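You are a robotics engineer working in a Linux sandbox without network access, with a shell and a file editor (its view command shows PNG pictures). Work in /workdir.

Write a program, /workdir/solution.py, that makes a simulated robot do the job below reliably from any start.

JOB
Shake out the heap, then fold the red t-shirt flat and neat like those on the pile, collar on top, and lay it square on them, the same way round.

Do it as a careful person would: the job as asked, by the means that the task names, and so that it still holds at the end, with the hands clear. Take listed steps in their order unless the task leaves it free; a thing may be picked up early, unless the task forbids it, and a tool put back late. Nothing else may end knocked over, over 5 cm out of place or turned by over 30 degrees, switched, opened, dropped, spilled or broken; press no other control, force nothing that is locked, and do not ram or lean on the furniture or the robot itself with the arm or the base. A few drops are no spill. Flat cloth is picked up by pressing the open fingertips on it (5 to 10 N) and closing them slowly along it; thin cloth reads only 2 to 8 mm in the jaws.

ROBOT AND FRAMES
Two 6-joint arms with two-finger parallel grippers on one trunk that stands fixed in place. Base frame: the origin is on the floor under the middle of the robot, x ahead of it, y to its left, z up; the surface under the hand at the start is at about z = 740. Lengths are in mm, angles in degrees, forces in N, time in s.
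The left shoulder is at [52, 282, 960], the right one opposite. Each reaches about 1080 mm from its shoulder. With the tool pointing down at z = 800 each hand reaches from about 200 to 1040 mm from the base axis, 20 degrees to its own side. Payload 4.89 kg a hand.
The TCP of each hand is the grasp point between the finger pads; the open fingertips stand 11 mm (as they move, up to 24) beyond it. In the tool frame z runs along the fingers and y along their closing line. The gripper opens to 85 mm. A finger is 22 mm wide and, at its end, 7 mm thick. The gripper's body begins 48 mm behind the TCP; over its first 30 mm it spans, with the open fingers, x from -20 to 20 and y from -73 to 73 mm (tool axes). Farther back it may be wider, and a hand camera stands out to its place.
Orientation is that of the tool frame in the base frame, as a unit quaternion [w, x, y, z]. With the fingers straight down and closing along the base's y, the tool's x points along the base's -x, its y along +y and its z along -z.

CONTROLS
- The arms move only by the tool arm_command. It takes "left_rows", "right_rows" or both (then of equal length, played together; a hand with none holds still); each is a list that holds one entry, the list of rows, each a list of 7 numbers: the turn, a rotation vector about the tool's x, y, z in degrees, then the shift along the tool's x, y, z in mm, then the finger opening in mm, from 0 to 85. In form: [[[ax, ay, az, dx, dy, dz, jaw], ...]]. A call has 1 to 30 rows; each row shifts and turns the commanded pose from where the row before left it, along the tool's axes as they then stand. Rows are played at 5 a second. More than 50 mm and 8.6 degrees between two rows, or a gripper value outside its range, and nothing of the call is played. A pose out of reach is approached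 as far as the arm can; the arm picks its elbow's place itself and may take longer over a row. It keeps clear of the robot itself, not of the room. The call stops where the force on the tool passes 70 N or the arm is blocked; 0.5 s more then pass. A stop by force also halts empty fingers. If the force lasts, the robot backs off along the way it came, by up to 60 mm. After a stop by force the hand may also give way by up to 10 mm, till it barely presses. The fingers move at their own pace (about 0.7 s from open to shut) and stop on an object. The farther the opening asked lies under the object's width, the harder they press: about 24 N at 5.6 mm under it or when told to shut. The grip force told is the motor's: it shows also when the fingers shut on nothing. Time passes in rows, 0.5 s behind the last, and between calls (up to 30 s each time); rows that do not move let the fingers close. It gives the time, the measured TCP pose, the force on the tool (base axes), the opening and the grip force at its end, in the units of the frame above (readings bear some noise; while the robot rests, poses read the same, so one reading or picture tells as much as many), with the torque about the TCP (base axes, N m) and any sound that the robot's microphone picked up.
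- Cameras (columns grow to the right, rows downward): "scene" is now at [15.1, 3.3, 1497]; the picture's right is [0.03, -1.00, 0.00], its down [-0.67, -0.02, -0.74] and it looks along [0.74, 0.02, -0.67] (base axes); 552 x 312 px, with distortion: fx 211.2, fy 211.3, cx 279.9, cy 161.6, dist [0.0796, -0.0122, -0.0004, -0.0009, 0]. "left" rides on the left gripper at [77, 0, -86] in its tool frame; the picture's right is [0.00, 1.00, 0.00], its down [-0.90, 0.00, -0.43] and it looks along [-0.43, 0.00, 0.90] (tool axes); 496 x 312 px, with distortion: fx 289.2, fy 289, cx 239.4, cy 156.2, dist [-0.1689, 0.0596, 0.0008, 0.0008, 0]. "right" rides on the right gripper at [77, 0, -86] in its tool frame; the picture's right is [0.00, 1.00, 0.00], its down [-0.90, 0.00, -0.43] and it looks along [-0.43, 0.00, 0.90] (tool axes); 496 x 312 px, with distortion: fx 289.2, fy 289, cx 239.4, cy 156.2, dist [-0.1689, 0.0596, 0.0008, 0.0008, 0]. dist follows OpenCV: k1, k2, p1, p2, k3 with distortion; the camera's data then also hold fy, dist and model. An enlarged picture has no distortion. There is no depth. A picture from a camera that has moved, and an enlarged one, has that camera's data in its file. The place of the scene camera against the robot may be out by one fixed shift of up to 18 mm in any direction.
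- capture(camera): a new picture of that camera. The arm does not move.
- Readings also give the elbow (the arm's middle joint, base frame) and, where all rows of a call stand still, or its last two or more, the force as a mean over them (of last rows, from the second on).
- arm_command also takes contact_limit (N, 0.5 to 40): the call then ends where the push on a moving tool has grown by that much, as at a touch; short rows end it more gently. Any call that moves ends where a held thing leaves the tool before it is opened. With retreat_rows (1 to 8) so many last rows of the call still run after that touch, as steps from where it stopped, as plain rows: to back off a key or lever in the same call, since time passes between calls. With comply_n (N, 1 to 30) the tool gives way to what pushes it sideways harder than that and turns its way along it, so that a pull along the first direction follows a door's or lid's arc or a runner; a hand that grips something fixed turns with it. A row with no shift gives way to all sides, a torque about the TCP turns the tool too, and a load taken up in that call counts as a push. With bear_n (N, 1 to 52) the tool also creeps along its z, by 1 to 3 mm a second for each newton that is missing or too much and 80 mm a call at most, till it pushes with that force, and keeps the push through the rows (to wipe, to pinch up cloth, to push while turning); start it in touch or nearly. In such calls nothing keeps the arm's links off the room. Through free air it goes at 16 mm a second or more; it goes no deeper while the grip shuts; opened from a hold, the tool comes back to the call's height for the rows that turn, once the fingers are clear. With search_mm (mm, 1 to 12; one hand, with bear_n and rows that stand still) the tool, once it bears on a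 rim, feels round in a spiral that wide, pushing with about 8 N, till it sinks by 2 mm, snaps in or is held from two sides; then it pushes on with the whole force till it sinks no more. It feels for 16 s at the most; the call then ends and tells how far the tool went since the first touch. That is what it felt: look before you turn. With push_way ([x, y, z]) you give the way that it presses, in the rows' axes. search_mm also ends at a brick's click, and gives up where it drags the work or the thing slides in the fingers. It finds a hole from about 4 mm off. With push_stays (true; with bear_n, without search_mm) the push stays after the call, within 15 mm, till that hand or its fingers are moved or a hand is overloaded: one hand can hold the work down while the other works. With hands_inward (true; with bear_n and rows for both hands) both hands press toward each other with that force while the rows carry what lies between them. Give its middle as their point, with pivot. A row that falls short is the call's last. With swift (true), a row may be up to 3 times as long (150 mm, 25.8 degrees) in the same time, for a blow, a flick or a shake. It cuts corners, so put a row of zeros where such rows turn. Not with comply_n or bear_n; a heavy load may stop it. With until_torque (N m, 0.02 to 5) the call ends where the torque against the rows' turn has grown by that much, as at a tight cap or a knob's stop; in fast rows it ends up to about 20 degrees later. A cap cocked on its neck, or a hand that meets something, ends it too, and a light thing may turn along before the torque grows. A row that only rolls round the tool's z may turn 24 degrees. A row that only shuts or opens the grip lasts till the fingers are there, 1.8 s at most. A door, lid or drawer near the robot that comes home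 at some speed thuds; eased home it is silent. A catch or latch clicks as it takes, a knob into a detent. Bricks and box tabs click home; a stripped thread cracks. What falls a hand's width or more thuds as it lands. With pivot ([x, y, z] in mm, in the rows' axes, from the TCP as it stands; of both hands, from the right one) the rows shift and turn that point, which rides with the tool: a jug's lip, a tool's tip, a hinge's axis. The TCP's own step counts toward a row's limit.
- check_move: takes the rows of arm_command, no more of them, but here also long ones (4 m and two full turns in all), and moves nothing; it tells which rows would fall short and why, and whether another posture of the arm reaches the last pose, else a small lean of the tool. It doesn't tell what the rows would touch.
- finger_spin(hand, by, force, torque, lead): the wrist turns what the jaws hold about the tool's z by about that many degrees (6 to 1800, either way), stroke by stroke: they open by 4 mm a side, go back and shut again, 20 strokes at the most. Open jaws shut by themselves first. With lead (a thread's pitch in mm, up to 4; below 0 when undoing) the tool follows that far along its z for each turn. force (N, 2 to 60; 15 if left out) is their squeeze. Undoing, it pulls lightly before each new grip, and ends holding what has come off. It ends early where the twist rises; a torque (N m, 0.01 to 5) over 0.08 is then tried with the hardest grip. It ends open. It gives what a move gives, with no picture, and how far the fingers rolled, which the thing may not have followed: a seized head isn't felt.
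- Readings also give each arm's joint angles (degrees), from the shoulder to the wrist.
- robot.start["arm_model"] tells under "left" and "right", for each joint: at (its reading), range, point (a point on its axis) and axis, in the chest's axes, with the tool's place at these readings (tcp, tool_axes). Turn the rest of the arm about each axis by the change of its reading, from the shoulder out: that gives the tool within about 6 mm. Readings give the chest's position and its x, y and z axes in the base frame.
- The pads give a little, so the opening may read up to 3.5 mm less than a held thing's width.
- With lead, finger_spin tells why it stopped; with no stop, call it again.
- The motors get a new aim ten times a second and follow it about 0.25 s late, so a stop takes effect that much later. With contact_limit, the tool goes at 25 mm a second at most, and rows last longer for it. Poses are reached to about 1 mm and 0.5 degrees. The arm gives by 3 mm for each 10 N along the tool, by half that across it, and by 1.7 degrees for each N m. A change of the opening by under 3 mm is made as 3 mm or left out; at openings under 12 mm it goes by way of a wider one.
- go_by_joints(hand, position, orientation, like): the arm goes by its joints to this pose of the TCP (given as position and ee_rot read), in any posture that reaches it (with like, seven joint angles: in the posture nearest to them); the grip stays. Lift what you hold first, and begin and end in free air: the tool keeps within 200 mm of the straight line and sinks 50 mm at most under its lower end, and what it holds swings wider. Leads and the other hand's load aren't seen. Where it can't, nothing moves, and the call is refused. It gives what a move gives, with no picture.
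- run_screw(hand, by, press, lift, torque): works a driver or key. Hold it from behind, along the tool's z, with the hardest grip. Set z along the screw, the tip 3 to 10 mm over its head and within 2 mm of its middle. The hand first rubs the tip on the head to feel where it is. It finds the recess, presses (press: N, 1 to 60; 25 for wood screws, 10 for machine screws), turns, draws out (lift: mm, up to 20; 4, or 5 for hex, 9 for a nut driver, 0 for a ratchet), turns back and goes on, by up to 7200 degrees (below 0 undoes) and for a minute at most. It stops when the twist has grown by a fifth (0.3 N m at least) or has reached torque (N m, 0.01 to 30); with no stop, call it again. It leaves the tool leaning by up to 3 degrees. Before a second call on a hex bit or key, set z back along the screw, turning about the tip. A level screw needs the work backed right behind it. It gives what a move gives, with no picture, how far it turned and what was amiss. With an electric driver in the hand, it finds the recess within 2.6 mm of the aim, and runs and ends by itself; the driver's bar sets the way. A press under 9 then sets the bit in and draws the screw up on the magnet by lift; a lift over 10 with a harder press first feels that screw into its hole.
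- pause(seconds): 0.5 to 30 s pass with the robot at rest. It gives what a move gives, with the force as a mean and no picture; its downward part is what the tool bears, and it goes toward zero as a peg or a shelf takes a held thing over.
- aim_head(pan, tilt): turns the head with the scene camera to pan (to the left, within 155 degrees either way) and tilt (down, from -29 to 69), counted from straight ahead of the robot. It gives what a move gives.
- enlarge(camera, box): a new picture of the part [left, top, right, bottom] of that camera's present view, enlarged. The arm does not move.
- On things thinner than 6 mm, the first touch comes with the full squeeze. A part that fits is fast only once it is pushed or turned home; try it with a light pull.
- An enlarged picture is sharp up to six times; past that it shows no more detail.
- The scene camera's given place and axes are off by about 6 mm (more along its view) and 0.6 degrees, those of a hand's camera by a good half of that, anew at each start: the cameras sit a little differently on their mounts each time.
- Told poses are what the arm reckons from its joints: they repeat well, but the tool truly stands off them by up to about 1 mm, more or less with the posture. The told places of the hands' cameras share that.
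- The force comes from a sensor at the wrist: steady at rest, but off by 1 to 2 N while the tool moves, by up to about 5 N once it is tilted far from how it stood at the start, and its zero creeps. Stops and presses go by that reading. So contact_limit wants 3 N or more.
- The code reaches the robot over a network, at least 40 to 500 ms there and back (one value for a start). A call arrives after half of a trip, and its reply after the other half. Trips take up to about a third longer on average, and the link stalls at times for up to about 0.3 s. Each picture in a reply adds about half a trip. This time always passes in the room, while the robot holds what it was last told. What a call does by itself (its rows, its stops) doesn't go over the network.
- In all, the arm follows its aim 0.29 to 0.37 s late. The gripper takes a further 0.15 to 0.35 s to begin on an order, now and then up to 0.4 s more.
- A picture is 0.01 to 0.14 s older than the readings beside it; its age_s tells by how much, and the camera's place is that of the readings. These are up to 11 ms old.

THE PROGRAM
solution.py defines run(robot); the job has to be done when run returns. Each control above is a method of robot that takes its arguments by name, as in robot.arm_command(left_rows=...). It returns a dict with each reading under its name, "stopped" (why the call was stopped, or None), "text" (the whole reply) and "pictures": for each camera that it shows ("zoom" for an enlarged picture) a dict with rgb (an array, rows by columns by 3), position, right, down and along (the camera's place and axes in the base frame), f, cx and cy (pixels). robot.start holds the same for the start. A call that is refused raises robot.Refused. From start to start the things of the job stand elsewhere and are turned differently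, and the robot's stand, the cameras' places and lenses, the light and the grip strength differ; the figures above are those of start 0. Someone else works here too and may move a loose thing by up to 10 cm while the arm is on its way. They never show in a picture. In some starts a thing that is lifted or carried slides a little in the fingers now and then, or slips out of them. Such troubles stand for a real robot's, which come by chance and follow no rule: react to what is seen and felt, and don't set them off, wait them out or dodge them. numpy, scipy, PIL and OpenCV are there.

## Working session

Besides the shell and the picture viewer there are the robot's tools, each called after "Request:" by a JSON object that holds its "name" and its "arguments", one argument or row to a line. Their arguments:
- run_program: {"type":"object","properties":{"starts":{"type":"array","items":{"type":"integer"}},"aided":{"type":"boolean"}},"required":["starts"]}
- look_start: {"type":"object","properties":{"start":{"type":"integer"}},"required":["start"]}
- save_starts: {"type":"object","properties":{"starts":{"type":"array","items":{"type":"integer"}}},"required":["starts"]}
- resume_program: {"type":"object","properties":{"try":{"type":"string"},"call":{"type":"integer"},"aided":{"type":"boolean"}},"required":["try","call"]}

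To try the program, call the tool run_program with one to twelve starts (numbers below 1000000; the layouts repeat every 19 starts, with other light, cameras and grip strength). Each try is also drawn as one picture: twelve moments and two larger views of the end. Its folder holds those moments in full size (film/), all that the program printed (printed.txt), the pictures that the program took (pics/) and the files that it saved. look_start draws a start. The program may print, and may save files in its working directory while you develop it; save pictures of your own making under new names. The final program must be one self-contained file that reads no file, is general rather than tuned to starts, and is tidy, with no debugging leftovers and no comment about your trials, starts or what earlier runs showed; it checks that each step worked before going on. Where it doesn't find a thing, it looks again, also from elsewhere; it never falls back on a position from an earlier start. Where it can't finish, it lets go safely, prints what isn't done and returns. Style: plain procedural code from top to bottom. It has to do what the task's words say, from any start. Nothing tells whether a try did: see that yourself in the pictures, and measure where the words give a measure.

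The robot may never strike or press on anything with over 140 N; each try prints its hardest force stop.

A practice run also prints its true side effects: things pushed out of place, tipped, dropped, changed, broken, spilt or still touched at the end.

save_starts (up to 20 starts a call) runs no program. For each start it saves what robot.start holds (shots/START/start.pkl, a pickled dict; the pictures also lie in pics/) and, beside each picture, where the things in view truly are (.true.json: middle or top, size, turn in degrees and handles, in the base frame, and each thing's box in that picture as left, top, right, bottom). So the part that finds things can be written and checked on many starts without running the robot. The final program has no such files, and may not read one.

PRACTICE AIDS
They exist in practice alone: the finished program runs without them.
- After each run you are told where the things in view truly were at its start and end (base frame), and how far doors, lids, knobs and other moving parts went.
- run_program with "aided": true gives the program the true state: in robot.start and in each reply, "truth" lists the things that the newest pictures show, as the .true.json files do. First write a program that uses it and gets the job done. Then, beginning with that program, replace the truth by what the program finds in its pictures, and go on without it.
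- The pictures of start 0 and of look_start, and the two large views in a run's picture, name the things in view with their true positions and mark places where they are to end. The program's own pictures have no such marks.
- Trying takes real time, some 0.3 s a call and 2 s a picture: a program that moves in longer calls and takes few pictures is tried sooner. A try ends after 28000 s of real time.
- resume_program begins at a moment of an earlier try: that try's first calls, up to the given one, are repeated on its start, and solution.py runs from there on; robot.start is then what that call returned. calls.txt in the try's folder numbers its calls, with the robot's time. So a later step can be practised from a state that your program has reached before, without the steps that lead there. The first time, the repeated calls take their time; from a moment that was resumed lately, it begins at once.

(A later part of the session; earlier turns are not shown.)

```bash
cd /workdir; cat src/d_fold.py
```

```text
# ---------------------------------------------------------------- folding

def fold_over(shifts, lean):
    """Carries what each hand holds in an arc, by its shift, and lets go there."""
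    starts = {hand: pose_of(hand) for hand in shifts}
    legs = []
    for angle in np.radians((40, 75, 110, 145, 180)):
        leg, part = {}, (1 - np.cos(angle)) / 2
        for hand, shift in shifts.items():
            height = 6 + 12 * part + 0.4 * length(shift) * np.sin(angle)
            leg[hand] = dict(at=[*(starts[hand][:2] + part * shift), height],
                             lean=starts[hand][4:6] * (1 - part) - lean * part * shift / length(shift))
        legs.append(leg)
    move(*legs, step=35)
    check_hold(shifts)
    let_go({hand: shift / length(shift) for hand, shift in shifts.items()}, 30)


def try_pinch(picture, spots):
    try:
        pinch(picture, spots)
    except Setback as setback:
        log("SETBACK", setback)  #D
        recover()
        return False
    return True


def look_again(frame):
    """Picture and outline of the partly folded shirt, and its frame as the collar now lies."""
    picture, shirt = look_at_table()
    outline = outline_of(shirt)
    collar, misfit = find_collar(outline, frame["heading"])
    log("  collar moved", collar - frame["middle"], round(misfit, 1))  #D
    if length(collar - frame["middle"]) > 40:
        raise Setback("the shirt has moved")
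    if misfit > 2.2:
        return picture, outline, frame
    return picture, outline, dict(middle=collar, heading=bearing(collar - out_of(frame, -430, 0)))


def fold_sides(picture, outline, frame, width):
    """Folds the hem's corners and then the sleeves onto the back, until a strip of this width is left."""
    for part, sign in (("hem", -1), ("hem", 1), ("sleeve", -1), ("sleeve", 1)):
        for tries in range(4):
            along, out = into(frame, outline)
            out = out * sign
            near = along < along.min() + 45 if part == "hem" else along > -215
            if out[near].max() < width / 2 + 33:
                break
            if tries == 3:
                raise Setback("the %s couldn't be folded in" % part)
            if part == "hem":
                v = along[np.where(out > 0, out - along, -1e9).argmax()] + 16
                u = out[np.abs(along - v - 2) < 10].max() - 8
            else:
                k = np.where(along > -170, out + 0.25 * along, -1e9).argmax()
                v, u = along[k] - 8, out[k] - 10
            while out_of(frame, v, sign * u)[1] > -20:
                u -= 2
            where = spot(out_of(frame, v, sign * u), frame["heading"] + 90, *((0, 30) if part == "hem" else (30, 36)))
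            forward, mirrored = (0, width - 14 - u) if part == "hem" else (15, width - u)
            hand = min(HANDS, key=lambda hand: pinch_pose(hand, where)[1] + 2 * (hand == "left"))
            log("  fold", part, sign, hand, round(u), round(v))  #D
            if try_pinch(picture, {hand: where}):
                fold_over({hand: out_of(frame, v + forward, sign * mirrored) - where["at"]}, 20)
            tag("side")  #D
            picture, outline, frame = look_again(frame)
    return picture, outline, frame


def edges_at(frame, outline, places):
    """How far the outline reaches to the left and to the right at these places along the frame."""
    along, side = into(frame, outline)
    bands = [side[np.abs(along - place) < 8] for place in places]
    if min(map(len, bands)) < 2:
        raise Setback("the shirt is too short")
    return np.array([[band.max(), -band.min()] for band in bands])


def look_at_packet():
    tag("half")  #D
    picture = look_at_table()[0]
    return picture, outline_of(largest(red(top_view(picture, TABLE_GRID, PACKET))))


def fold_half(picture, outline, frame):
    """Both hands lay the hem onto the shoulders; gives the picture and the outline of the packet."""
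    for _ in range(3):
        edges = edges_at(frame, outline, np.arange(-45, -400, -50))
        tell("strip"); log("  edges", edges.T.round().tolist())  #D
        along, side = into(frame, outline)
        spots, shifts = {}, {}
        for hand, edge in zip(HANDS, edges[-1]):
            v = along[np.abs(side * SIDE[hand] - edge + 26) < 10].min() + 9
            spots[hand] = spot(out_of(frame, v, SIDE[hand] * (edge - 26)), frame["heading"], 0, 40, 9)
            shifts[hand] = (-v - 26) * unit(frame["heading"])
            log("  half", hand, round(edge), round(v))  #D
        if try_pinch(picture, spots):
            fold_over(shifts, 10)
        picture, outline = look_at_packet()
        if into(frame, outline)[0].min() > -380:
            return picture, outline
    raise Setback("the shirt couldn't be folded in half")


def check_packet(outline, heading, loose):
    """The frame of the folded shirt, if it is square and of the pile's size, with so many mm to spare."""
    packet, pile = rectangle_of(outline, heading), world["pile"]
    along, side = into(packet, outline)
    sizes = np.array([packet["width"] - pile["width"], packet["length"] - pile["length"]])
    sticking_out = np.abs(side).max() - packet["width"] / 2
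    corners = [length(np.c_[along + packet["length"] / 2, side - sign * packet["width"] / 2]).min() for sign in (1, -1)]
    log("  packet", packet, "sizes", sizes, "out %.0f" % sticking_out, "corners", np.round(corners))  #D
    if np.abs(sizes).max() > 25 + loose or sticking_out > 15 + loose or max(corners) > 34 + loose:
        raise Setback("the folded shirt isn't square or not of the pile's size")
    if abs(wrap(packet["heading"] - heading)) > 15:
        raise Setback("the folded shirt lies askew")
    return packet


def fold_at(frame, outline, aside):
    """How far along the frame the packet's fold lies, this far to the left of the middle."""
    along, side = into(frame, outline)
    return along[np.abs(side - aside) < 12].min()


def fold_spot(packet, outline, aside):
    at = out_of(packet, fold_at(packet, outline, aside) + 6, aside)
    return spot(at, packet["heading"], slack=0, jaw=56, height=PACKET - 2, closing=3, settling=5)


def turn_over(picture, outline, heading):
    """Both hands lift the packet by its fold and lay it face up; gives its middle and heading there."""
    for tries in range(3):
        if tries:
            picture, outline = look_at_packet()
        tell("halved")  #D
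        packet = check_packet(outline, heading, 8)
        if try_pinch(picture, {hand: fold_spot(packet, outline, SIDE[hand] * (packet["width"] / 2 - 26)) for hand in HANDS}):
            break
    else:
        raise Setback("the folded shirt couldn't be picked up")
    starts = {hand: pose_of(hand) for hand in HANDS}
    middle, span = (starts["left"] + starts["right"])[:2] / 2, length((starts["left"] - starts["right"])[:2]) + 4

    def abreast(at, ahead, z, way):
        return {hand: dict(at=[*(at + ahead * unit(way) + SIDE[hand] * span / 2 * unit(way + 90)), z],
                           yaw=starts[hand][3] + way - heading, lean=-SIDE[hand] * 12 * unit(way + 90)) for hand in HANDS}

    heading, way, end = packet["heading"], -35, np.array([290.0, -262.0])
    move(*[abreast(middle, ahead, z, heading) for ahead, z in ((10, 60), (0, 150), (-30, 240))],
         *[abreast(end, ahead, z, way) for ahead, z in ((-265, 240), (-250, 195), (-160, 160), (-80, 105), (-25, 50), (0, 20))],
         step=35)
    check_hold(HANDS)
    let_go({hand: unit(way) for hand in HANDS}, 50)
    move({"left": left_aside()}, step=85)
    return end - 92 * unit(way), way + 180


# ---------------------------------------------------------------- onto the pile

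def tow_onto_pile(place, heading):
    """Tows the packet by its fold round behind the pile and onto it. It would collapse if it hung from one hand."""
    tag("pile")  #D
    world["pile"] = pile = measure_pile(world["pile"]["middle"])
    log("pile", pile)  #D
    for _ in range(3):
        tag("packet")  #D
        picture, outline = survey(red, place, PACKET)
        packet = check_packet(outline, heading, 8)
        if try_pinch(picture, {"right": fold_spot(packet, outline, 0)}):
            break
    else:
        raise Setback("the folded shirt couldn't be picked up")
    start, first, ahead = pose_of("right"), wrap(packet["heading"] + 180), unit(pile["heading"])
    reach, radius, shift, low, high = 92, 85, 26, 105, 132
    trailing, pivot = start[:2] - (reach + 40) * unit(first), out_of(pile, 95, radius + shift)
    pivot[0] = min(pivot[0], 420)
    straight = bearing(pivot - trailing) + np.degrees(np.arcsin(radius / length(pivot - trailing)))

    def towing(place, way, z):
        return right_to(place + reach * unit(way), z, yaw=start[3] + way - first, lean=10 * unit(way))

    move(right_to(start[:2], 50), towing(trailing + 40 * unit(first), (first + straight) / 2, low),
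         towing(trailing + 120 * unit(straight), straight, low),
         towing(pivot + radius * unit(straight + 90) - 90 * unit(straight), straight, low),
         *[towing(pivot + radius * unit(way + 90), way, high) for way in np.linspace(straight, pile["heading"] - 180, 7)], step=35)
    check_hold(["right"])
    tag("tow"); take_picture("right")  #D
    end = 17 - packet["length"] / 2
    for last in range(40, 0, -4):
        if not trouble("right", changed(pose_of("right"), at=[*out_of(pile, end - 10, 0), 75], lean=last * ahead)[None]):
            break
    move(right_to(out_of(pile, end + 50, shift / 2), high - 25), right_to(out_of(pile, end + 15, 0), 95, lean=0.8 * last * ahead),
         right_to(out_of(pile, end, 0), 70, lean=last * ahead), step=25)
    check_hold(["right"])
    tell("laid")  #D
    move({"right": dict(jaw=55)}, {"right": dict(by=[*(-22 * ahead), 14], lean=0.85 * last * ahead)},
         {"right": dict(by=[*(-10 * ahead), 60], lean=0.4 * last * ahead)})


def pile_shift(picture, pile):
    """How far the top shirt has slid from its place, as told by the strips of it that show."""
    grid = patch(pile["middle"], pile["heading"], 170, 150)
    shown = cv2.morphologyEx(np.uint8(blue(top_view(picture, grid, PILE_TOP))), cv2.MORPH_OPEN, np.ones((2, 2), np.uint8))
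    places = np.reshape(into(pile, grid[shown > 0]), (2, -1))
    beyond = [[(sign * values > size / 2 + np.arange(0, 60)[:, None]).sum(1) > 25 for sign in (1, -1)]
              for values, size in zip(places, (pile["length"], pile["width"]))]
    ahead, left = np.sum(beyond, -1) @ [1, -1]
    return ahead * unit(pile["heading"]) + left * unit(pile["heading"] + 90)


def tug(picture, edge, heading, distance):
    """Pinches the shirt just inside this point of its edge and draws that outward, along the heading."""
    way = unit(heading)
    if try_pinch(picture, {"right": spot(edge - 6 * way, heading, slack=0, jaw=36, height=PACKET_TOP - 4, settling=5)}):
        move({"right": dict(by=[0, 0, 10])}, {"right": dict(by=distance * way)}, step=15)
        move({"right": dict(jaw=30)}, {"right": dict(by=[*(6 * way), 50])})


def square_up():
    """Tugs the shirt's edges over the pile's and its collar smooth, then checks edges, size and collar."""
    pile = world["pile"]
    rows = np.linspace(pile["length"] / 2 - 48, 35 - pile["length"] / 2, 3)
    for tugs_left in (4, 3, 2, 1, 0):
        tag("end")  #D
        picture, outline = survey(red, pile["middle"], PACKET_TOP)
        packet = rectangle_of(outline, pile["heading"])
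        collar = inspect_collar(picture, dict(packet, middle=out_of(packet, packet["length"] / 2, 0)), PACKET_TOP)
        slid = pile_shift(picture, pile)
        aim = dict(pile, middle=pile["middle"] + slid * (0.5 if length(slid) < 26 else 1))
        edges = edges_at(aim, outline, rows) - pile["width"] / 2
        along = into(aim, outline)[0]
        ends = np.array([along.max(), -along.min()]) - pile["length"] / 2
        lags = {aside: fold_at(aim, outline, aside) + pile["length"] / 2 for aside in (55, -55)}
        lagging = max(lags, key=lags.get)
        tell("end"); log("  on pile", edges.round().tolist(), ends.round(), "lags", np.round(list(lags.values())), "slid", slid)  #D
        # A tug at a shoulder moves the collar along with the edges, so the two share the error.
        errors = (edges[:, 0] - edges[:, 1]) / 2
        errors[0] = (errors[0] + collar["aside"]) / 2
        row = 0 if collar["creased"] or abs(errors[0]) > abs(errors[2]) else 2
        distance = max(abs(errors[row]), 10 * collar["creased"])
        if tugs_left and lags[lagging] > max(13, distance):
            tug(picture, out_of(aim, lags[lagging] - pile["length"] / 2, lagging), aim["heading"] + 180, lags[lagging] - 5)
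        elif tugs_left and distance > 9:
            side, sign = (1, -1) if errors[row] > 0 else (0, 1)
            tug(picture, out_of(aim, rows[row], sign * (pile["width"] / 2 + edges[row, side])), aim["heading"] + sign * 90, distance)
        else:
            break
    check_packet(outline, pile["heading"], 0)
    if max(np.abs(edges).max(), np.abs(ends).max()) + length(pile["middle"] + slid - aim["middle"]) > 25:
        raise Setback("the shirt doesn't lie square on the pile")
    if not collar["shows"] or collar["creased"] or abs(collar["aside"]) > 22:
        raise Setback("the collar doesn't lie smooth in the middle on top")
    DEV["last"] = (picture, outline, aim, lags, lagging)  #D


def run(robot):
    world.update(robot=robot, reading=robot.start, jaw={hand: 85.0 for hand in HANDS})
    for _ in range(3):
        DEV["round"] = DEV.get("round", 0) + 1  #D
        try:
            if "pile" not in world:
                tag("table")  #D
                find_table()
                tag("pile")  #D
                world["pile"] = measure_pile(find_pile())
                log("first", world["pile"])  #D
            picture, outline, frame = fold_sides(*shake_out(), world["pile"]["width"])
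            picture, outline = fold_half(picture, outline, frame)
            tow_onto_pile(*turn_over(picture, outline, frame["heading"]))
            square_up()
            log("DONE")  #D
            if DEV["round"] < FORCED: raise Setback("forced")  #D
            extras()  #D
            return
        except (Setback, ValueError) as setback:
            # A ValueError comes of an outline that lacks the part looked for.
            problem = setback if isinstance(setback, Setback) else "the shirt's shape wasn't made out"
            import traceback; log("GAVE UP", setback, "" if isinstance(setback, Setback) else traceback.format_exc())  #D
            recover()
            if DEV["round"] >= ROUNDS: break  #D
    print("Not done: the red shirt doesn't lie neatly folded on the pile, because %s." % problem)
```

```bash
cd /workdir; cat src/dbg.py; cat build.py; cat dry.py
```

```text
import os, pickle, time, builtins
START = int(os.getcwd().split("start")[-1].split("_")[0]) if "start" in os.getcwd() else -1
np.set_printoptions(suppress=True, precision=1, linewidth=200)
FORCED, ROUNDS, EXTRAS, STEPS = 1, 1, 1, 11
DEV = {"n": 0, "t0": time.time(), "tag": "x"}
def log(*a):
    a = [{k: (np.round(v, 1) if np.ndim(v) else round(float(v), 1)) for k, v in x.items()} if isinstance(x, dict) else x for x in a]
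    with open("log.txt", "a") as f: builtins.print("[%.1f]" % world["reading"]["time_s"], *a, file=f)
def note(r):
    DEV["calls"] = DEV.get("calls", 0) + 1
    if r.get("stopped"): log("stopped:", r["stopped"])
    for l in r["text"].split("\n"):
        if "leant" in l or "short" in l or "sound" in l or "heard" in l: log("  !!", l[:200])
    if "truth" in r: DEV["truth"] = r["truth"]
def tight(hand, path, bad):
    if bad[1:].max() > 4: log("  tight", hand, round(bad[1:].max()), path[1 + bad[1:].argmax()].round())
def seen(reply, picture):
    DEV["calls"] = DEV.get("calls", 0) + 1
    if "truth" in reply: DEV["truth"] = reply["truth"]
    DEV["n"] += 1
    t = [x for x in DEV.get("truth", []) if x["name"].startswith("red")]
    pickle.dump(dict(picture, truth=t[0] if t else None, corner=world["corner"], time=world["reading"]["time_s"], poses={h: pose_of(h) for h in HANDS}), open("k%02d_%s.pkl" % (DEV["n"], DEV["tag"]), "wb"))
def tag(name): DEV["tag"] = name
def tell(name):
    r = world["reading"]
    log(name, "call", DEV.get("calls"), "real %.0f" % (time.time() - DEV["t0"]), *["%s %s F%s gap %.1f" % (h[0], pose_of(h)[:6].round().astype(int), np.array(r[h + "_force"]), gap(h)) for h in HANDS])
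    t = [x for x in DEV.get("truth", []) if x["name"].startswith("red")]
    if t and "own_corners" in t[0]: log("      T", (np.array(t[0]["own_corners"] + [t[0]["neck"]]) - world["corner"]).astype(int).tolist(), t[0].get("lies_open"), t[0]["top_z"] - 740)

    t = [x for x in DEV.get("truth", []) if "blue" in x["name"]]
    if t and name == "end": log("      B", {k: v for k, v in t[0].items() if k not in ("name", "box")}.__repr__())

def extras():
    if not EXTRAS: return
    picture, outline, aim, lags, lagging = DEV["last"]
    def look(name):
        tag(name); picture, outline = survey(red, aim["middle"], PACKET_TOP); packet = rectangle_of(outline, aim["heading"])
        inspect_collar(picture, dict(packet, middle=out_of(packet, packet["length"] / 2, 0)), PACKET_TOP)
        along = into(aim, outline)[0]; tell(name)
        log("  extra", name, "lags", np.round([fold_at(aim, outline, a) + aim["length"] / 2 for a in (55, -55)]), "ends", (np.array([along.max(), -along.min()]) - aim["length"] / 2).round(), "width", round(packet["width"]))
        return picture, outline
    try:
        if START % 2:
            for a, b in ((-85, 0), (-50, 0), (-10, 0), (30, 0), (70, 0)):
                pose = pinch_pose("right", spot(out_of(aim, a, b), aim["heading"] + 90, slack=0, jaw=85, height=72))[0]
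                move({"right": dict(at=pose[:3] + 35 * UP, yaw=pose[3], lean=pose[4:6], jaw=85)}, {"right": dict(at=pose[:3])}, step=60)
                move(dict(each(["right"]), rows=6), bear_n=7)
                move({"right": dict(at=pose[:3] + 35 * UP)})
            look("pat")
        else:
            log("  extra tug", lagging)
            tug(picture, out_of(aim, lags[lagging] - aim["length"] / 2, lagging), aim["heading"] + 180, 12)
            look("corner")
    except Setback as e: log("extras", e)
import sys,re
# build.py part... -> solution.py ; with "final" first, strips the lines marked #D and leaves the hooks out
args=sys.argv[1:]; final=args[0]=='final'
parts=['a_motion','b_vision']+([] if final else ['dbg'])+args[final:]
s=''.join(open(f'src/{p}.py').read() for p in parts)
if final: s=''.join(l for l in s.splitlines(True) if not l.rstrip().endswith('#D'))
open('solution.py','w').write(s)
compile(s,'solution.py','exec')
import sys,time,os; sys.path.insert(0,'/workdir'); os.makedirs('/tmp/f',exist_ok=True); os.chdir('/tmp/f'); os.system('rm -f /tmp/f/*')
from fake import *; import solution as S
class End(BaseException): pass
fs=S.inspect_collar
def seam(p,f,z):
    fs(p,f,z); return dict(shows=z>10,aside=0,creased=False)
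S.inspect_collar=seam
lg=S.log
def log(*a):
    lg(*a)
    if a[0]=='GAVE UP': raise End
S.log=log
for st in (range(19) if sys.argv[1]=='all' else map(int,sys.argv[1].split(','))):
    S.START=st; S.world.clear(); S.DEV.pop('round',0); r=Scripted(st,PILES[(st+int(os.environ.get('P',0)))%19]); t=time.time(); os.system('rm -f log.txt')
    try: S.run(r)
    except End: pass
    L=open('log.txt').read().splitlines()
    print('start',st,'cpu %.1f'%(time.time()-t),'sim %.0f'%r.r['time_s'],'stage',r.stage,[l.split(' r ')[1].split('F')[0] for l in L if 'laid' in l][-1:])
    for l in L:
        if len(sys.argv)>2 or any(k in l for k in ('tight','SETB','GAVE','attempt')) and 'forced' not in l: print('   ',l[:190])
```

```bash
cd /workdir; cat src/b_vision.py
```

```text
# ---------------------------------------------------------------- seeing

CELL = 2.0
PILE_TOP = 44.0
PACKET = 20.0
PACKET_TOP = 66.0
TABLE_GRID = np.stack(np.meshgrid(np.arange(-60, 620, CELL), np.arange(-1150, 60, CELL), indexing="ij"), -1)


def take_picture(camera, box=None):
    if box is None:
        reply = ask("capture", camera=camera)
    else:
        reply = ask("enlarge", camera=camera, box=[int(side) for side in box])
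    picture = dict(reply["pictures"][camera if box is None else "zoom"])
    picture["position"] = picture["position"] - world["corner"]
    seen(reply, picture)  #D
    return picture


def project(picture, places, z):
    offset = np.concatenate([places, np.full(np.shape(places)[:-1] + (1,), z)], -1) - picture["position"]
    depth = np.maximum(offset @ picture["along"], 1e-3)
    x, y = offset @ picture["right"] / depth, offset @ picture["down"] / depth
    k1, k2, p1, p2, _ = picture.get("dist", np.zeros(5))
    square = np.minimum(x * x + y * y, 2.0)
    gain = 1 + k1 * square + k2 * square ** 2
    x, y = (x * gain + 2 * p1 * x * y + p2 * (square + 2 * x * x),
            y * gain + 2 * p2 * x * y + p1 * (square + 2 * y * y))
    return np.stack([picture["f"] * x + picture["cx"], picture.get("fy", picture["f"]) * y + picture["cy"]], -1)


def top_view(picture, grid, z=3.0):
    """The logarithm of the colour at each place of the grid; black where the picture doesn't reach."""
    pixels = project(picture, grid, z).clip(-9, 9999).astype(np.float32)
    colour = cv2.GaussianBlur(picture["rgb"].astype(np.float32), (0, 0), 0.7)
    return np.log(cv2.remap(colour, pixels[..., 0], pixels[..., 1], cv2.INTER_LINEAR) + 6)


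def patch(middle, heading, along, across, cell=CELL):
    """A grid round the middle; its first index runs along the heading, its second to the left."""
    a, b = np.meshgrid(np.arange(-along, along + 0.1, cell), np.arange(-across, across + 0.1, cell), indexing="ij")
    return middle + a[..., None] * unit(heading) + b[..., None] * unit(heading + 90)


def largest(mask):
    mask = cv2.morphologyEx(mask.astype(np.uint8), cv2.MORPH_OPEN, np.ones((3, 3), np.uint8))
    outlines = cv2.findContours(mask, cv2.RETR_EXTERNAL, cv2.CHAIN_APPROX_NONE)[0]
    filled = np.zeros_like(mask)
    if outlines:
        cv2.drawContours(filled, [max(outlines, key=cv2.contourArea)], 0, 1, -1)
    return filled > 0


def red(view):
    """Splits red from the rest at a level that follows the picture's colour cast."""
    redness = view[..., 0] - view[..., 1]
    values = redness[(view[..., 0] > 4.2) & (redness > -0.1)]
    level = 0.52
    for _ in range(3):
        if min((values > level).sum(), (values < level).sum()) > 50:
            level = max(0.4, (np.median(values[values > level]) + np.median(values[values < level])) / 2)
    return (redness > level) & (view[..., 0] > 3.4)


def blue(view):
    return (view[..., 2] - view[..., 0] > 0.3) & (view[..., 2] > 4.0)


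def check_seen(mask):
    if mask.sum() < 1000:
        raise Setback("the shirt isn't where it was expected")


def outline_of(mask, grid=TABLE_GRID):
    check_seen(mask)
    outline = max(cv2.findContours(mask.astype(np.uint8), cv2.RETR_EXTERNAL, cv2.CHAIN_APPROX_NONE)[0], key=len)
    return grid[outline[:, 0, 1], outline[:, 0, 0]]


def table_corner(picture):
    """Where the warm, bright top ends toward the robot and to the left, or None."""
    xs, ys = np.arange(150, 620, CELL), np.arange(-450, 330, CELL)
    view = top_view(picture, np.stack(np.meshgrid(xs, ys, indexing="ij"), -1), 0.0)
    warmth = np.where(view[..., 0] > 2, view[..., 0] - view[..., 2] + 0.3 * view.mean(-1).clip(4.5, None), np.nan)
    rise = np.nan_to_num(cv2.filter2D(warmth, -1, np.array([[-1.0]] * 5 + [[0.0]] + [[1.0]] * 5) / 5))
    fall = np.nan_to_num(cv2.filter2D(warmth, -1, np.array([[1.0] * 5 + [0.0] + [-1.0] * 5]) / 5))
    fronts = np.median(rise[:150, 60:140], 1)
    near = fronts.argmax()
    sides = np.median(fall[near + 10:near + 80, 100:], 0)
    if min(fronts.max(), sides.max()) < 0.1:
        return None
    return np.array([xs[near], ys[sides.argmax() + 100], TABLE_HEIGHT])


def find_table():
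    world.update(corner=TABLE_HEIGHT * UP, boxes=[])
    move({"left": dict(at=[400, max(pose_of("left")[1], 250)]),
          "right": dict(at=[380, min(pose_of("right")[1], -120)])}, step=70)
    for y in (-120, -240, -20):
        move({"right": dict(at=[350, y, 500], yaw=0, lean=[-8, 0], jaw=85)}, step=70)
        corner = table_corner(take_picture("right"))
        if corner is not None:
            chest = (np.array([-200, -520, 0]) - corner, np.array([120, 520, 950]) - corner, 0)
            world.update(corner=corner, boxes=ROOM + [chest])
            log("corner", corner)  #D
            return
    raise Setback("the table's edges weren't found")


def left_aside():
    return dict(at=[430 - world["corner"][0], min(330 - world["corner"][1], 120), 230], lean=[0, 0], jaw=85)


def look_at_table(y=-235):
    """Takes the hands out of the way and gives the picture and the shirt's shape on TABLE_GRID."""
    left, right = pose_of("left"), pose_of("right")
    legs = [{"left": left_aside(), "right": dict(at=[150, y, 500], yaw=0, lean=[-12, 0], jaw=85)}]
    if min(left[2], right[2]) < 150 or right[0] > 200:
        legs.insert(0, {"left": dict(at=[min(left[0], 250), min(left[1] + 80, 120), max(left[2], 170)]),
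                        "right": dict(at=[min(right[0], 180), right[1], max(right[2], 220)], yaw=right[3] * 0.6)})
    move(*legs, step=85)
    picture = take_picture("right")
    return picture, largest(red(top_view(picture, TABLE_GRID)))


def find_shirt():
    for y in (-235, -620, -900):
        picture, shirt = look_at_table(y)
        if shirt.sum() > 1000 and abs(TABLE_GRID[shirt][:, 1].mean() - y) < 270:
            return picture, shirt
    raise Setback("the red shirt isn't seen on the table")


def rectangle_of(outline, heading):
    """Middle, heading, length and width of a folded shirt that lies about along this heading."""
    frame = dict(middle=outline.mean(0), heading=heading)
    for _ in range(3):
        along, side = into(frame, outline)
        edges = [(np.abs(along) < 70) & (side * sign > 40) for sign in (1, -1)]
        if min(edge.sum() for edge in edges) < 20:
            raise Setback("a folded shirt isn't of the right shape")
        lines = [np.polyfit(along[edge], side[edge], 1) for edge in edges]
        slope, shift = np.mean(lines, 0)
        frame = dict(middle=out_of(frame, (along.max() + along.min()) / 2, shift), length=np.ptp(along),
                     heading=wrap(frame["heading"] + np.degrees(np.arctan(slope))), width=lines[0][1] - lines[1][1])
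    return frame


def survey(colour, place, z):
    """Picture and outline of a folded shirt from above; two looks from opposite sides cancel the camera's error."""
    for _ in range(3):
        grid, pictures, middles = patch(place, 0, 220, 200), [], []
        for yaw in sorted((90, -90), key=lambda yaw: abs(yaw - pose_of("right")[3])):
            move(right_to(place + 60 * unit(yaw), z + 215, yaw=yaw, lean=-25 * unit(yaw), jaw=85), step=85)
            pictures.append(take_picture("right"))
            shape = largest(colour(top_view(pictures[-1], grid, z)))
            check_seen(shape)
            middles.append(grid[shape].mean(0))
        aimed, place, error = place, np.mean(middles, 0), (middles[1] - middles[0]) / 2
        log("  survey error", error, "off", place - aimed)  #D
        if length(error) < 14 and length(place - aimed) < 35:
            pictures[0]["position"][:2] += error
            pictures[1]["position"][:2] -= error
            # The fingers may hide a corner on their own side, so each look gives the other half.
            first, second = (colour(top_view(picture, grid, z)) for picture in pictures)
            return pictures[1], outline_of(largest(np.where((grid - place) @ unit(yaw) > 0, first, second)), grid)
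    raise Setback("two looks at a folded shirt don't agree")


def find_pile():
    """Looks along the table for the pile and gives the place of its top shirt."""
    for y in (-680, -880, -480):
        move(right_to([130, y], 400, yaw=0, lean=[-8, 0], jaw=85), step=85)
        top = largest(blue(top_view(take_picture("right"), TABLE_GRID, PILE_TOP)))
        if top.sum() > 5000:
            return TABLE_GRID[top].mean(0)
    raise Setback("the pile wasn't found")


def measure_pile(place):
    """The frame of the pile's top shirt; the notch of its collar gives the way round."""
    outline = survey(blue, place, PILE_TOP)[1]
    _, sides, angle = cv2.minAreaRect(outline.astype(np.float32))
    pile = rectangle_of(outline, angle + 90 * (sides[1] > sides[0]))
    along, side = into(pile, outline)
    notches = [(along * end).max() - np.median((along * end)[(np.abs(side) < 18) & (along * end > 0)]) for end in (1, -1)]
    log("  notches", np.round(notches, 1))  #D
    return dict(pile, heading=wrap(pile["heading"] + 180 * (notches[1] > notches[0])))
```

```bash
cd /workdir; cat src/c_unfold.py; cat endv.py; cat pk.py; cat sides.py; cat tb.py; cat lg.sh
```

```text
# ---------------------------------------------------------------- taking and letting go

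def spot(at, across=0.0, slack=90, jaw=40.0, height=5.0, closing=2, settling=3):
    """Where to pinch, the way along which the jaws close, and by how much that way may differ."""
    return dict(at=np.asarray(at, float), across=across, slack=slack, jaw=jaw, height=height,
                closing=closing, settling=settling)


def pinch_pose(hand, where, other=None):
    """The most upright pose in reach that has both fingertips on the cloth, and how awkward it is."""
    turn, flip, lean = (a.ravel() for a in np.meshgrid(
        np.arange(-where["slack"], where["slack"] + 1, 15), (-90, 90), np.arange(-36, 37, 6)))
    yaw = wrap(where["across"] + turn + flip)
    sunk = np.interp(where["jaw"], [20, 40, 60, 85], [0, 2, 5.6, 13])
    poses = np.zeros((len(yaw), 7))
    poses[:, :2] = where["at"] + (unit(yaw) * sunk * np.sin(np.radians(lean))).T
    poses[:, 2] = where["height"] + 11 * np.abs(np.sin(np.radians(lean))) - sunk * np.cos(np.radians(lean))
    poses[:, 3], poses[:, 4:6], poses[:, 6] = yaw, (unit(yaw) * lean).T, where["jaw"]
    bad = trouble(hand, poses, other) + 0.3 * trouble(hand, poses + [0, 0, 80, 0, 0, 0, 0])
    cost = bad + (lean / 20) ** 2 + ((yaw + 40 * SIDE[hand]) / 70) ** 2 + (turn / (where["slack"] + 1)) ** 4
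    return poses[cost.argmin()], cost.min()


def shift_between(before, now, where):
    """How far the cloth round this place lies, in the new picture, from where the old one showed it."""
    old = red(top_view(before, patch(where["at"], 0, 90, 90), where["height"]))[23:-23, 23:-23]
    view = top_view(now, patch(where["at"], 0, 74, 74), where["height"])
    new = red(view)
    clear = new | blue(view) | (view[..., 0] > 4.4)
    wrong = (cv2.matchTemplate(np.float32(new), np.float32(~old), cv2.TM_CCORR)
             + cv2.matchTemplate(np.float32(clear & ~new), np.float32(old), cv2.TM_CCORR)) / old.size
    shifts = patch(np.zeros(2), 0, 30, 30)
    best = np.unravel_index((wrong + 0.02 * (length(shifts) / 15) ** 2).argmin(), wrong.shape)
    log("  shift", shifts[best], round(float(wrong[best]), 3))  #D
    if wrong[best] > 0.2 or length(shifts[best]) > 27:
        raise Setback("the shirt has moved")
    return shifts[best]


def pinch(picture, spots):
    """Goes over the spots, looks again from there, presses the open fingertips on and closes them."""
    poses = {}
    for hand in sorted(spots, reverse=True):
        poses[hand] = pinch_pose(hand, spots[hand], poses.get("right"))[0]
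    lowered, over = {}, {}
    for hand, pose in poses.items():
        now = pose_of(hand)
        lowered[hand] = dict(at=[min(now[0], 190), (now[1] + pose[1]) / 2, min(now[2], 240)], yaw=(now[3] + pose[3]) / 2)
        over[hand] = dict(at=pose[:3] + 80 * UP, yaw=pose[3], lean=pose[4:6], jaw=85)
    move(lowered, over, step=85)
    tag("hover")  #D
    side_by_side = len(spots) == 2 and length(spots["left"]["at"] - spots["right"]["at"]) < 200
    for hand, pose in poses.items():
        if hand == "right" or not side_by_side:
            shift = shift_between(picture, take_picture(hand), spots[hand])
        pose[:2] += shift
    move({hand: dict(at=pose[:3] + 25 * UP, lean=pose[4:6], jaw=pose[6]) for hand, pose in poses.items()},
         {hand: dict(at=pose[:3]) for hand, pose in poses.items()})
    settling, closing = (max(where[rows] for where in spots.values()) for rows in ("settling", "closing"))
    if not attempt(dict(each(spots), rows=settling), dict(each(spots, jaw=0), rows=closing), bear_n=7):
        # Bunched cloth can jam under the fingertips: ease off, then shut.
        move(each(spots, by=[0, 0, 2], jaw=13), each(spots, jaw=0))
    tell("pinched")  #D
    check_hold(spots)


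def check_hold(hands):
    for hand in hands:
        if gap(hand) < 0.7:
            raise Setback("the %s hand holds no cloth" % hand)


def let_go(ways, jaw=40):
    """Opens the hands and draws each off the cloth along its way, then back along its fingers."""
    tell("laid")  #D
    move(each(ways, jaw=jaw), {hand: dict(by=[*(22 * way), 14]) for hand, way in ways.items()},
         {hand: dict(by=orientation(pose_of(hand))[0].apply(-70 * UP), jaw=70) for hand in ways})


def recover():
    """Lowers whatever is still held onto the table, lets go and lifts the hands off it."""
    poses = {hand: pose_of(hand) for hand in HANDS}
    holding = [hand for hand in HANDS if poses[hand][6] < 10 and gap(hand) > 0.7]
    if any(poses[hand][2] > 100 for hand in holding):
        shift = np.clip([200, -250] - np.mean([poses[hand][:2] for hand in holding], 0), -600, 600)
        attempt(each(holding, by=shift), {hand: dict(at=[*(poses[hand][:2] + shift), 40], lean=[0, 0]) for hand in holding})
    for hand in HANDS:
        if poses[hand][6] < 80:
            attempt({hand: dict(jaw=60)})
        if pose_of(hand)[2] < 120:
            attempt({hand: dict(by=[0, 20 * SIDE[hand], 100])})


# ---------------------------------------------------------------- shaking out

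# The shirt's upper edge: distances from its middle, and depths below the collar's points.
NECKLINE = ([0, 18, 40, 47, 56, 90], [8, 7, 0, 0, 8, 21])
# By what share the collar's seam is darker than the cloth beside it, where it shows.
SEAM_SHOWS = 0.021
# By what share per mm the shade changes across a crease.
CREASED = 0.032


def near_pile(points):
    along, side = into(world["pile"], points)
    return (np.abs(along) < 145) & (np.abs(side) < 125)


def tip_spot(shirt, tip):
    """A spot a little inside a tip of the outline, with room for both fingertips on the cloth."""
    points = TABLE_GRID[shirt]
    inward = points[length(points - tip) < 50].mean(0) - tip
    room = CELL * cv2.distanceTransform(shirt.astype(np.uint8), cv2.DIST_L2, 5)[shirt]
    away = length(points - tip - 20 * inward / length(inward))
    at = np.clip(points[(away + 10 * (14 - room).clip(0)).argmin()], [14, -1100], [560, -14])
    return spot(at, height=PACKET_TOP, settling=20) if near_pile(at) else spot(at)


def bounce(hands):
    move(each(hands, by=[0, 0, 60]), each(hands, by=[0, 0, -95]), each(hands, by=[0, 0, 95]),
         each(hands, by=[0, 0, -60]), dict(each(hands), rows=1), step=140)
    check_hold(hands)


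def draw_out(picture, shirt, way):
    """The right hand takes the tip that points this way, shakes the shirt and draws it out across the table."""
    if near_pile(TABLE_GRID[shirt]).mean() > 0.5:
        shirt = largest(red(top_view(picture, TABLE_GRID, PACKET_TOP)))
    outline = outline_of(shirt)
    pinch(picture, {"right": tip_spot(shirt, outline[(outline @ unit(way)).argmax()])})
    x, y = pose_of("right")[:2]
    move({"right": dict(by=[0, 0, 40]), "step": 48}, {"right": dict(at=[min(x, 210), y, 190], yaw=20, lean=[0, 0])},
         right_to([150, min(y, -300)], 500), right_to([150, -300], 540), step=70)
    bounce(["right"])
    tell("hung")  #D
    move({"right": dict(at=[70, -460, 510])}, dict(each(["right"]), rows=2), {"right": dict(at=[280, -55, 15], lean=[0, 0])})
    check_hold(["right"])
    let_go({"right": unit(60)})


def hang_and_lay(drop, finish, heading, widest, ease):
    """Hangs the shirt between the hands, shakes it and lays it down toward the robot; the hands end round finish."""
    line = (pose_of("left") - pose_of("right"))[:2]
    yaws = {hand: np.clip(pose_of(hand)[3] + heading + 90 - bearing(line), -125, 125) for hand in HANDS}

    def abreast(middle, z, span, lean=0):
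        return {hand: dict(at=[*(middle + SIDE[hand] * span / 2 * unit(heading + 90)), z], yaw=yaws[hand],
                           lean=lean * unit(heading)) for hand in HANDS}

    span, middle = min(length(line), widest) - 10, np.array([160.0, finish[1]])
    move(dict(each(HANDS, by=[0, 0, 45]), step=48), abreast(middle, 200, span, 15), abreast(middle, drop + 55, span, 25), step=70)
    check_hold(HANDS)
    tell("up")  #D
    move(dict(abreast(middle, drop + 55, widest + 10, 25), step=6), contact_limit=3.5)
    tell("taut")  #D
    span = length((pose_of("left") - pose_of("right"))[:2]) - 10
    lean = 25 + (drop - 250) / 3
    move(abreast(middle, drop + 55, span, 25))
    bounce(HANDS)
    tell("shaken")  #D
    move(abreast(middle + [130, 15], drop + 25, span, 0.8 * lean), abreast(finish + (drop + 12) * unit(heading), drop + 25, span, lean),
         dict(each(HANDS), rows=3), abreast(finish + (drop - 130) * unit(heading), drop - 120, span, lean - 10),
         abreast(finish + 70 * unit(heading), 65, span, 30), dict(abreast(finish, 16, span - ease, 25), step=30))
    check_hold(HANDS)
    let_go({hand: unit(heading + 180) for hand in HANDS})


def hang_by_tips(picture, shirt, tips):
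    tips = sorted(tips, key=lambda tip: -tip[1])
    pinch(picture, {hand: tip_spot(shirt, tip) for hand, tip in zip(HANDS, tips)})
    hang_and_lay(315, np.array([75.0, -250.0]), 0, 460, 40)


def find_hem(outline):
    """The end of the outline that is straight, with parallel sides a body's width apart, or None."""
    best, least = None, 24
    for heading in range(-180, 180, 3):
        along, side = outline @ unit(heading), outline @ unit(heading + 90)
        depth = along.max() - along
        bands = [side[np.abs(depth - middle) < 12] for middle in range(36, 150, 22)]
        if min(map(len, bands)) < 2:
            continue
        left, right = np.array([band.max() for band in bands]), np.array([band.min() for band in bands])
        if not 250 < left[0] - right[0] < 340:
            continue
        hem = np.array([depth[np.abs(side - middle) < 8].min() for middle in np.linspace(left[0] - 28, right[0] + 28, 9)])
        fault = hem.mean() + left.std() + right.std()
        if fault < least:
            corners = [(along.max() - hem[k]) * unit(heading) + edge[0] * unit(heading + 90) for k, edge in ((0, left), (-1, right))]
            best, least = dict(heading=heading, corners=corners, length=np.ptp(along), width=left[0] - right[0], fault=fault), fault
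    return best


def hang_by_hem(picture, hem):
    corners = sorted(hem["corners"], key=lambda corner: -corner[1])
    spots = {}
    for hand, corner, other in zip(HANDS, corners, corners[::-1]):
        inward = 16 * (other - corner) / length(other - corner) - 13 * unit(hem["heading"])
        spots[hand] = spot(corner + inward, hem["heading"], slack=0, jaw=30, closing=1)
    pinch(picture, spots)
    hang_and_lay(425, np.array([72.0, -264.0]), 10, 305, 0)


def find_collar(outline, heading):
    """The middle between the collar's points, and how badly neck and shoulders fit their shape there."""
    along, side = outline @ unit(heading), outline @ unit(heading + 90)
    columns = np.arange(side.min(), side.max(), CELL)
    top = np.where(np.abs(side - columns[:, None]) <= CELL, along, along.min()).max(1)
    offsets = np.arange(-72, 73, 4)
    levels = np.interp(columns[:, None] + offsets, columns, top) + np.interp(np.abs(offsets), *NECKLINE)
    slopes, heights = np.polyfit(offsets, levels.T, 1)
    misfits = np.abs(levels - heights[:, None] - slopes[:, None] * offsets).mean(1)
    best = (misfits + 8 * np.abs(slopes) + 0.1 * (along.max() - heights)).argmin()
    return heights[best] * unit(heading) + columns[best] * unit(heading + 90), misfits[best]


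def spread_frame(outline, hem):
    """The frame at the collar of a shirt that lies spread out with its hem toward the robot, or None."""
    if not hem or abs(hem["heading"]) < 145:
        return None
    collar, misfit = find_collar(outline, hem["heading"] + 180)
    way = collar - np.mean(hem["corners"], 0)
    frame = dict(middle=collar, heading=bearing(way))
    along, side = into(frame, outline)
    shoulders = min((side * sign)[along > -90].max() for sign in (1, -1))
    skew = abs(wrap(frame["heading"] - hem["heading"] - 180))
    log("  spread", collar, "misfit %.1f length %.0f skew %.1f shoulders %.0f width %.0f" % (misfit, length(way), skew, shoulders, hem["width"]))  #D
    return frame if misfit < 3.5 and 412 < length(way) < 470 and skew < 8 and shoulders > 115 else None


def inspect_collar(picture, frame, z):
    """Whether the deep arc of the collar's front seam shows, how far aside it lies, and whether the neck is creased."""
    u, v = project(picture, out_of(frame, -40, 0), z)
    half = 100 * picture["f"] / length(picture["position"] - [*frame["middle"], z])
    box = np.clip([u - half, v - half * 0.7, u + half, v + half * 0.7], 0, np.tile(picture["rgb"].shape[1::-1], 2) - 1)
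    tag("zoom")  #D
    close_up = dict(take_picture("right", box), position=picture["position"])
    shade = top_view(close_up, patch(frame["middle"], frame["heading"], 100, 80, 1.0), z).mean(-1)
    pickle.dump((frame, z, shade), open("shade%d.pkl" % DEV["n"], "wb"))  #D
    dark = cv2.GaussianBlur(shade, (0, 0), 3.0) - cv2.GaussianBlur(shade, (0, 0), 0.9)
    offsets = np.arange(-30, 31, 2)
    depths, asides, bends = (a.reshape(-1, 1) for a in np.meshgrid(
        np.arange(42, 92), np.arange(-40, 41, 2), np.arange(0.006, 0.025, 0.003)))
    scores = dark[np.rint(100 - depths + bends * offsets ** 2).astype(int), 80 + asides + offsets].clip(-0.04, 0.04).mean(1)
    aside = asides[scores.argmax(), 0]
    neck = cv2.GaussianBlur(shade, (0, 0), 1.5)[60:84, 62 + aside:99 + aside]
    crease = np.abs(np.gradient(neck.mean(0))).max()
    log("  seam", round(float(scores.max()), 3), "depth", depths[scores.argmax(), 0], "aside", aside, "crease", round(float(crease), 3))  #D
    return dict(shows=scores.max() > SEAM_SHOWS, aside=aside, creased=crease > CREASED)


def lies_face_up(picture, hem):
    top = np.mean(hem["corners"], 0) - (hem["length"] - 5) * unit(hem["heading"])
    collar = inspect_collar(picture, dict(middle=top, heading=hem["heading"] + 180), 3)
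    return collar["shows"] and abs(collar["aside"]) < 27


def shake_out():
    """Regrips the shirt from tip to tip until it lies flat on its front, collar away from the robot."""
    done = []
    for _ in range(26):
        if len(done) >= STEPS: break  #D
        try:
            tag("over")  #D
            picture, shirt = find_shirt()
            outline = outline_of(shirt)
            hem = find_hem(outline)
            frame = spread_frame(outline, hem)
            apart = length(outline[::3, None] - outline[::3])
            ends = outline[::3][list(np.unravel_index(apart.argmax(), apart.shape))]
            tell("look"); log("last", done[-1:], "area", shirt.sum() * 4, "long", apart.max().round(), "hem", hem and (hem["heading"], round(hem["length"]), round(hem["width"]), round(hem["fault"], 1)))  #D
            hem_near = bool(hem) and abs(hem["heading"]) > 145
            face_up = hem_near and hem["length"] > 380 and lies_face_up(picture, hem)
            if frame and not face_up:
                return picture, outline, frame
            hem_in_reach = hem_near or bool(hem) and abs(hem["heading"]) < 60
            stuck = done[-2:] == ["failed"] * 2 or done[-3:] == ["hem"] * 3 or done[-5:] == ["tips"] * 5 and not hem_in_reach
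            last = [step for step in done if step != "failed"][-1:]
            long_enough = apart.max() > (340 if last == ["drawn"] else 405) and abs(ends[0, 1] - ends[1, 1]) > 220
            if face_up:
                # The sleeve on the right goes over to the left, which turns the shirt over.
                draw_out(picture, shirt, hem["heading"] + 102)
                done.append("drawn")
            elif stuck or outline[:, 1].min() < -560:
                draw_out(picture, shirt, -150 + 100 * done[-3:].count("failed"))
                done.append("drawn")
            elif hem_in_reach:
                hang_by_hem(picture, hem)
                done.append("hem")
            elif last == ["tips"]:
                far, *held = outline[(outline @ unit(np.array([0, 120, -120]))).argmax(0)]
                hang_by_tips(picture, shirt, [far, max(held, key=lambda end: length(end - far))])
                done.append("tips")
            elif long_enough:
                hang_by_tips(picture, shirt, ends)
                done.append("tips")
            else:
                draw_out(picture, shirt, -150 + 100 * done[-3:].count("failed"))
                done.append("drawn")
        except Setback as setback:
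            log("SETBACK", setback)  #D
            done.append("failed")
            recover()
    raise Setback("the shirt couldn't be laid out flat")
import sys,glob,os,pickle,re
from dev import *
# endv.py run first|last|all cols [starts]: pictures on the pile, in the pile's frame, for each round
run,which,cols=sys.argv[1:4]; ims=[]; S=float(os.environ.get('S',1.0))
only=sys.argv[4].split(',') if len(sys.argv)>4 else None
def unit(a): return np.array([np.cos(np.radians(a)),np.sin(np.radians(a))])
T=140; H=120
for d in sorted(glob.glob(f'runs/{run}*'),key=lambda d:int(d.split('start')[1].split('_')[0])):
    if only and d.split('start')[1].split('_')[0] not in only: continue
    ps=[(f,pickle.load(open(f,'rb'))) for f in sorted(glob.glob(f'{d}/k*_end.pkl'),key=lambda f:int(os.path.basename(f)[1:].split('_')[0]))]
    ls=[(float(l[1:].split(']')[0]),eval(l.split('pile')[1],dict(array=np.array,np=np))) for l in open(d+'/log.txt') if "pile {" in l]
    for k,(t0,q) in enumerate(ls):
        t1=ls[k+1][0] if k+1<len(ls) else 1e9
        mine=[x for x in ps if t0<x[1]['time']<t1]; pairs=list(zip(mine[::2],mine[1::2]))
        mid,h,L,W=q['middle'],q['heading'],q['length'],q['width']
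        for (f,p),(f2,p2) in {'first':pairs[:1],'last':pairs[-1:],'all':pairs}[which]:
            a,b=np.meshgrid(np.arange(T,-T,-S),np.arange(H,-H,-S),indexing='ij')
            P=mid+a[...,None]*unit(h)+b[...,None]*unit(h+90); v=[]
            for pp in (p,p2):
                uv=np.nan_to_num(project(pp,np.concatenate([P,np.full(a.shape+(1,),66.)],-1)),nan=-10).astype(np.float32)
                v.append(cv2.remap(pp['rgb'],uv[...,0],uv[...,1],cv2.INTER_CUBIC))
            cs=[np.array(np.nonzero(np.log(x[...,0]+6.)-np.log(x[...,1]+6.)>0.52)).mean(1) for x in v]; e=np.nan_to_num((cs[0]-cs[1])/2).clip(-15,15)
            im=cv2.warpAffine(v[1],np.float32([[1,0,e[1]],[0,1,e[0]]]),v[1].shape[1::-1])
            cv2.rectangle(im,(int((H-W/2)/S),int((T-L/2)/S)),(int((H+W/2)/S),int((T+L/2)/S)),(0,255,0),1)
            t=d.split('start')[1]+' r%d '%(k+1)+os.path.basename(f)[:-8]
            cv2.putText(im,t,(3,14),0,0.5,(0,0,0),3); cv2.putText(im,t,(3,14),0,0.5,(0,255,255),1); ims.append(im)
save(os.environ.get('O','v/a.png'),sheet(ims,int(cols)))
import sys,glob,os,pickle,re
from dev import *
import solution as S
# pk.py runs [starts]: the packet before and after the turn-over, each in its own frame
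ims=[]; only=sys.argv[2].split(',') if len(sys.argv)>2 else None
for run in sys.argv[1].split(','):
  for d in sorted(glob.glob(f'runs/{run}_start*'),key=lambda d:int(d.split('start')[1])):
    st=d.split('start')[1]
    if only and st not in only: continue
    ks=sorted(glob.glob(d+'/k*.pkl'),key=lambda f:int(re.findall(r'/k(\d+)',f)[0]))
    ks=[(f,pickle.load(open(f,'rb'))) for f in ks if re.search('_(side|half|packet)',f)]
    L=open(d+'/log.txt').read().splitlines()
    for n,l in enumerate(L):
        if 'packet {' in l and 'on pile' not in L[n-1]:
            t=float(l[1:].split(']')[0]); q=eval(l.split('packet')[1].split('sizes')[0],dict(array=np.array))
            f,p=[x for x in ks if x[1]['time']<=t+.06][-1]
            todo=[(f,p,q['middle'])]
            if '_half' in f and os.environ.get('STRIP'): f2,p2=[x for x in ks if x[1]['time']<t and '_side' in x[0]][-1]; todo=[(f2,p2,q['middle']),(f2,p2,S.out_of(q,-215,0))]+todo
            for f,p,m in todo:
                g=S.patch(m,q['heading'],135,125,1.25)[::-1,::-1]; uv=S.project(p,g,20).astype(np.float32); im=cv2.remap(p['rgb'],uv[...,0],uv[...,1],cv2.INTER_CUBIC)
                cv2.putText(im,'%s.%s w%.0f l%.0f'%(run[1:],st,q['width'],q['length']),(3,12),0,0.42,(0,0,0),1); ims.append(im)
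save('v/a.png',sheet(ims,8))
import sys,glob,os,pickle,re
from dev import *
import solution as S
ims=[]
for st in sys.argv[2].split(','):
    d='runs/%s_start%s'%(sys.argv[1],st)
    ks=sorted(glob.glob(d+'/k*.pkl'),key=lambda f:int(re.findall(r'/k(\d+)',f)[0]))
    i=[n for n,f in enumerate(ks) if '_side' in f]; o=[n for n,f in enumerate(ks) if '_over' in f and n<i[0]][-1]
    row=[]
    for n in ([o]+i)[:5]:
        p=pickle.load(open(ks[n],'rb'))
        g=S.patch(np.array([270.,-232]),11,250,240,1.6)[::-1,::-1]; uv=S.project(p,g,8).astype(np.float32); im=cv2.remap(p['rgb'],uv[...,0],uv[...,1],cv2.INTER_CUBIC)
        im=np.clip((im.astype(float)-[150,50,40])*1.7+[170,70,60],0,255).astype(np.uint8)
        cv2.putText(im,st,(3,12),0,0.42,(0,0,0),1); row.append(im)
    ims+=row+[row[0]*0]*(5-len(row))
save('v/a.png',sheet(ims,5))
import pickle,glob,re,sys,ast
from dev import *
import solution as S
ims=[]
for d in sorted(glob.glob('runs/%s_start*'%sys.argv[1])):
    srt=lambda g:sorted(glob.glob(d+g),key=lambda f:int(re.findall(r'/k(\d+)',f)[0]))
    p=pickle.load(open(srt('/k*_end.pkl')[-1],'rb')); t=p['truth']
    L=open(d+'/log.txt').read().splitlines()
    B=ast.literal_eval([l for l in L if '  B ' in l][-1].split(' B ')[1])
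    fr=dict(middle=np.array(B['centre'][:2]),heading=B['yaw']+90)
    f=lambda q:np.round(np.array(S.into(fr,np.array(q)[...,:2])).T).astype(int).tolist()
    m=re.search(r"\[ *([-\d.]+) *, +([-\d.]+) *\].*'heading': ([-\d.]+)",[l for l in L if '] pile {' in l][-1].split('middle')[1])
    mine=np.array([float(m.group(1)),float(m.group(2))])+p['corner'][:2]
    print(d[-3:],'centre',f(t['centre']),'corners',sorted(f(t['corners'])),'neck',f(t['neck']),'top',t['top_z']-790,'| my pile',f(mine),round(float(m.group(3))-fr['heading'],1))
    if len(ims)<4:
        q=pickle.load(open(srt('/k*_pile.pkl')[-1],'rb')); im=q['rgb'].copy(); im=cv2.resize(im,None,fx=1.5,fy=1.5)
        for z,col in ((29,(255,0,0)),(50,(0,255,0))):
            c=np.array([S.out_of(fr,a*114.5,b*94.5) for a,b in ((1,1),(1,-1),(-1,-1),(-1,1))])-p['corner'][:2]
            cv2.polylines(im,[np.int32(S.project(q,c,z)*1.5)],True,col)
        ims.append(im)
save('v/a.png',sheet(ims,2))
#!/bin/bash
# lg.sh run pattern
for d in $(ls -d runs/$1* | sort -t t -k3 -n); do echo "== $d"; grep -E "$2" $d/log.txt | sed -e 's/call.*real [0-9]*//' -e 's/F\[[^]]*\]//g' | cut -c1-190; done
```

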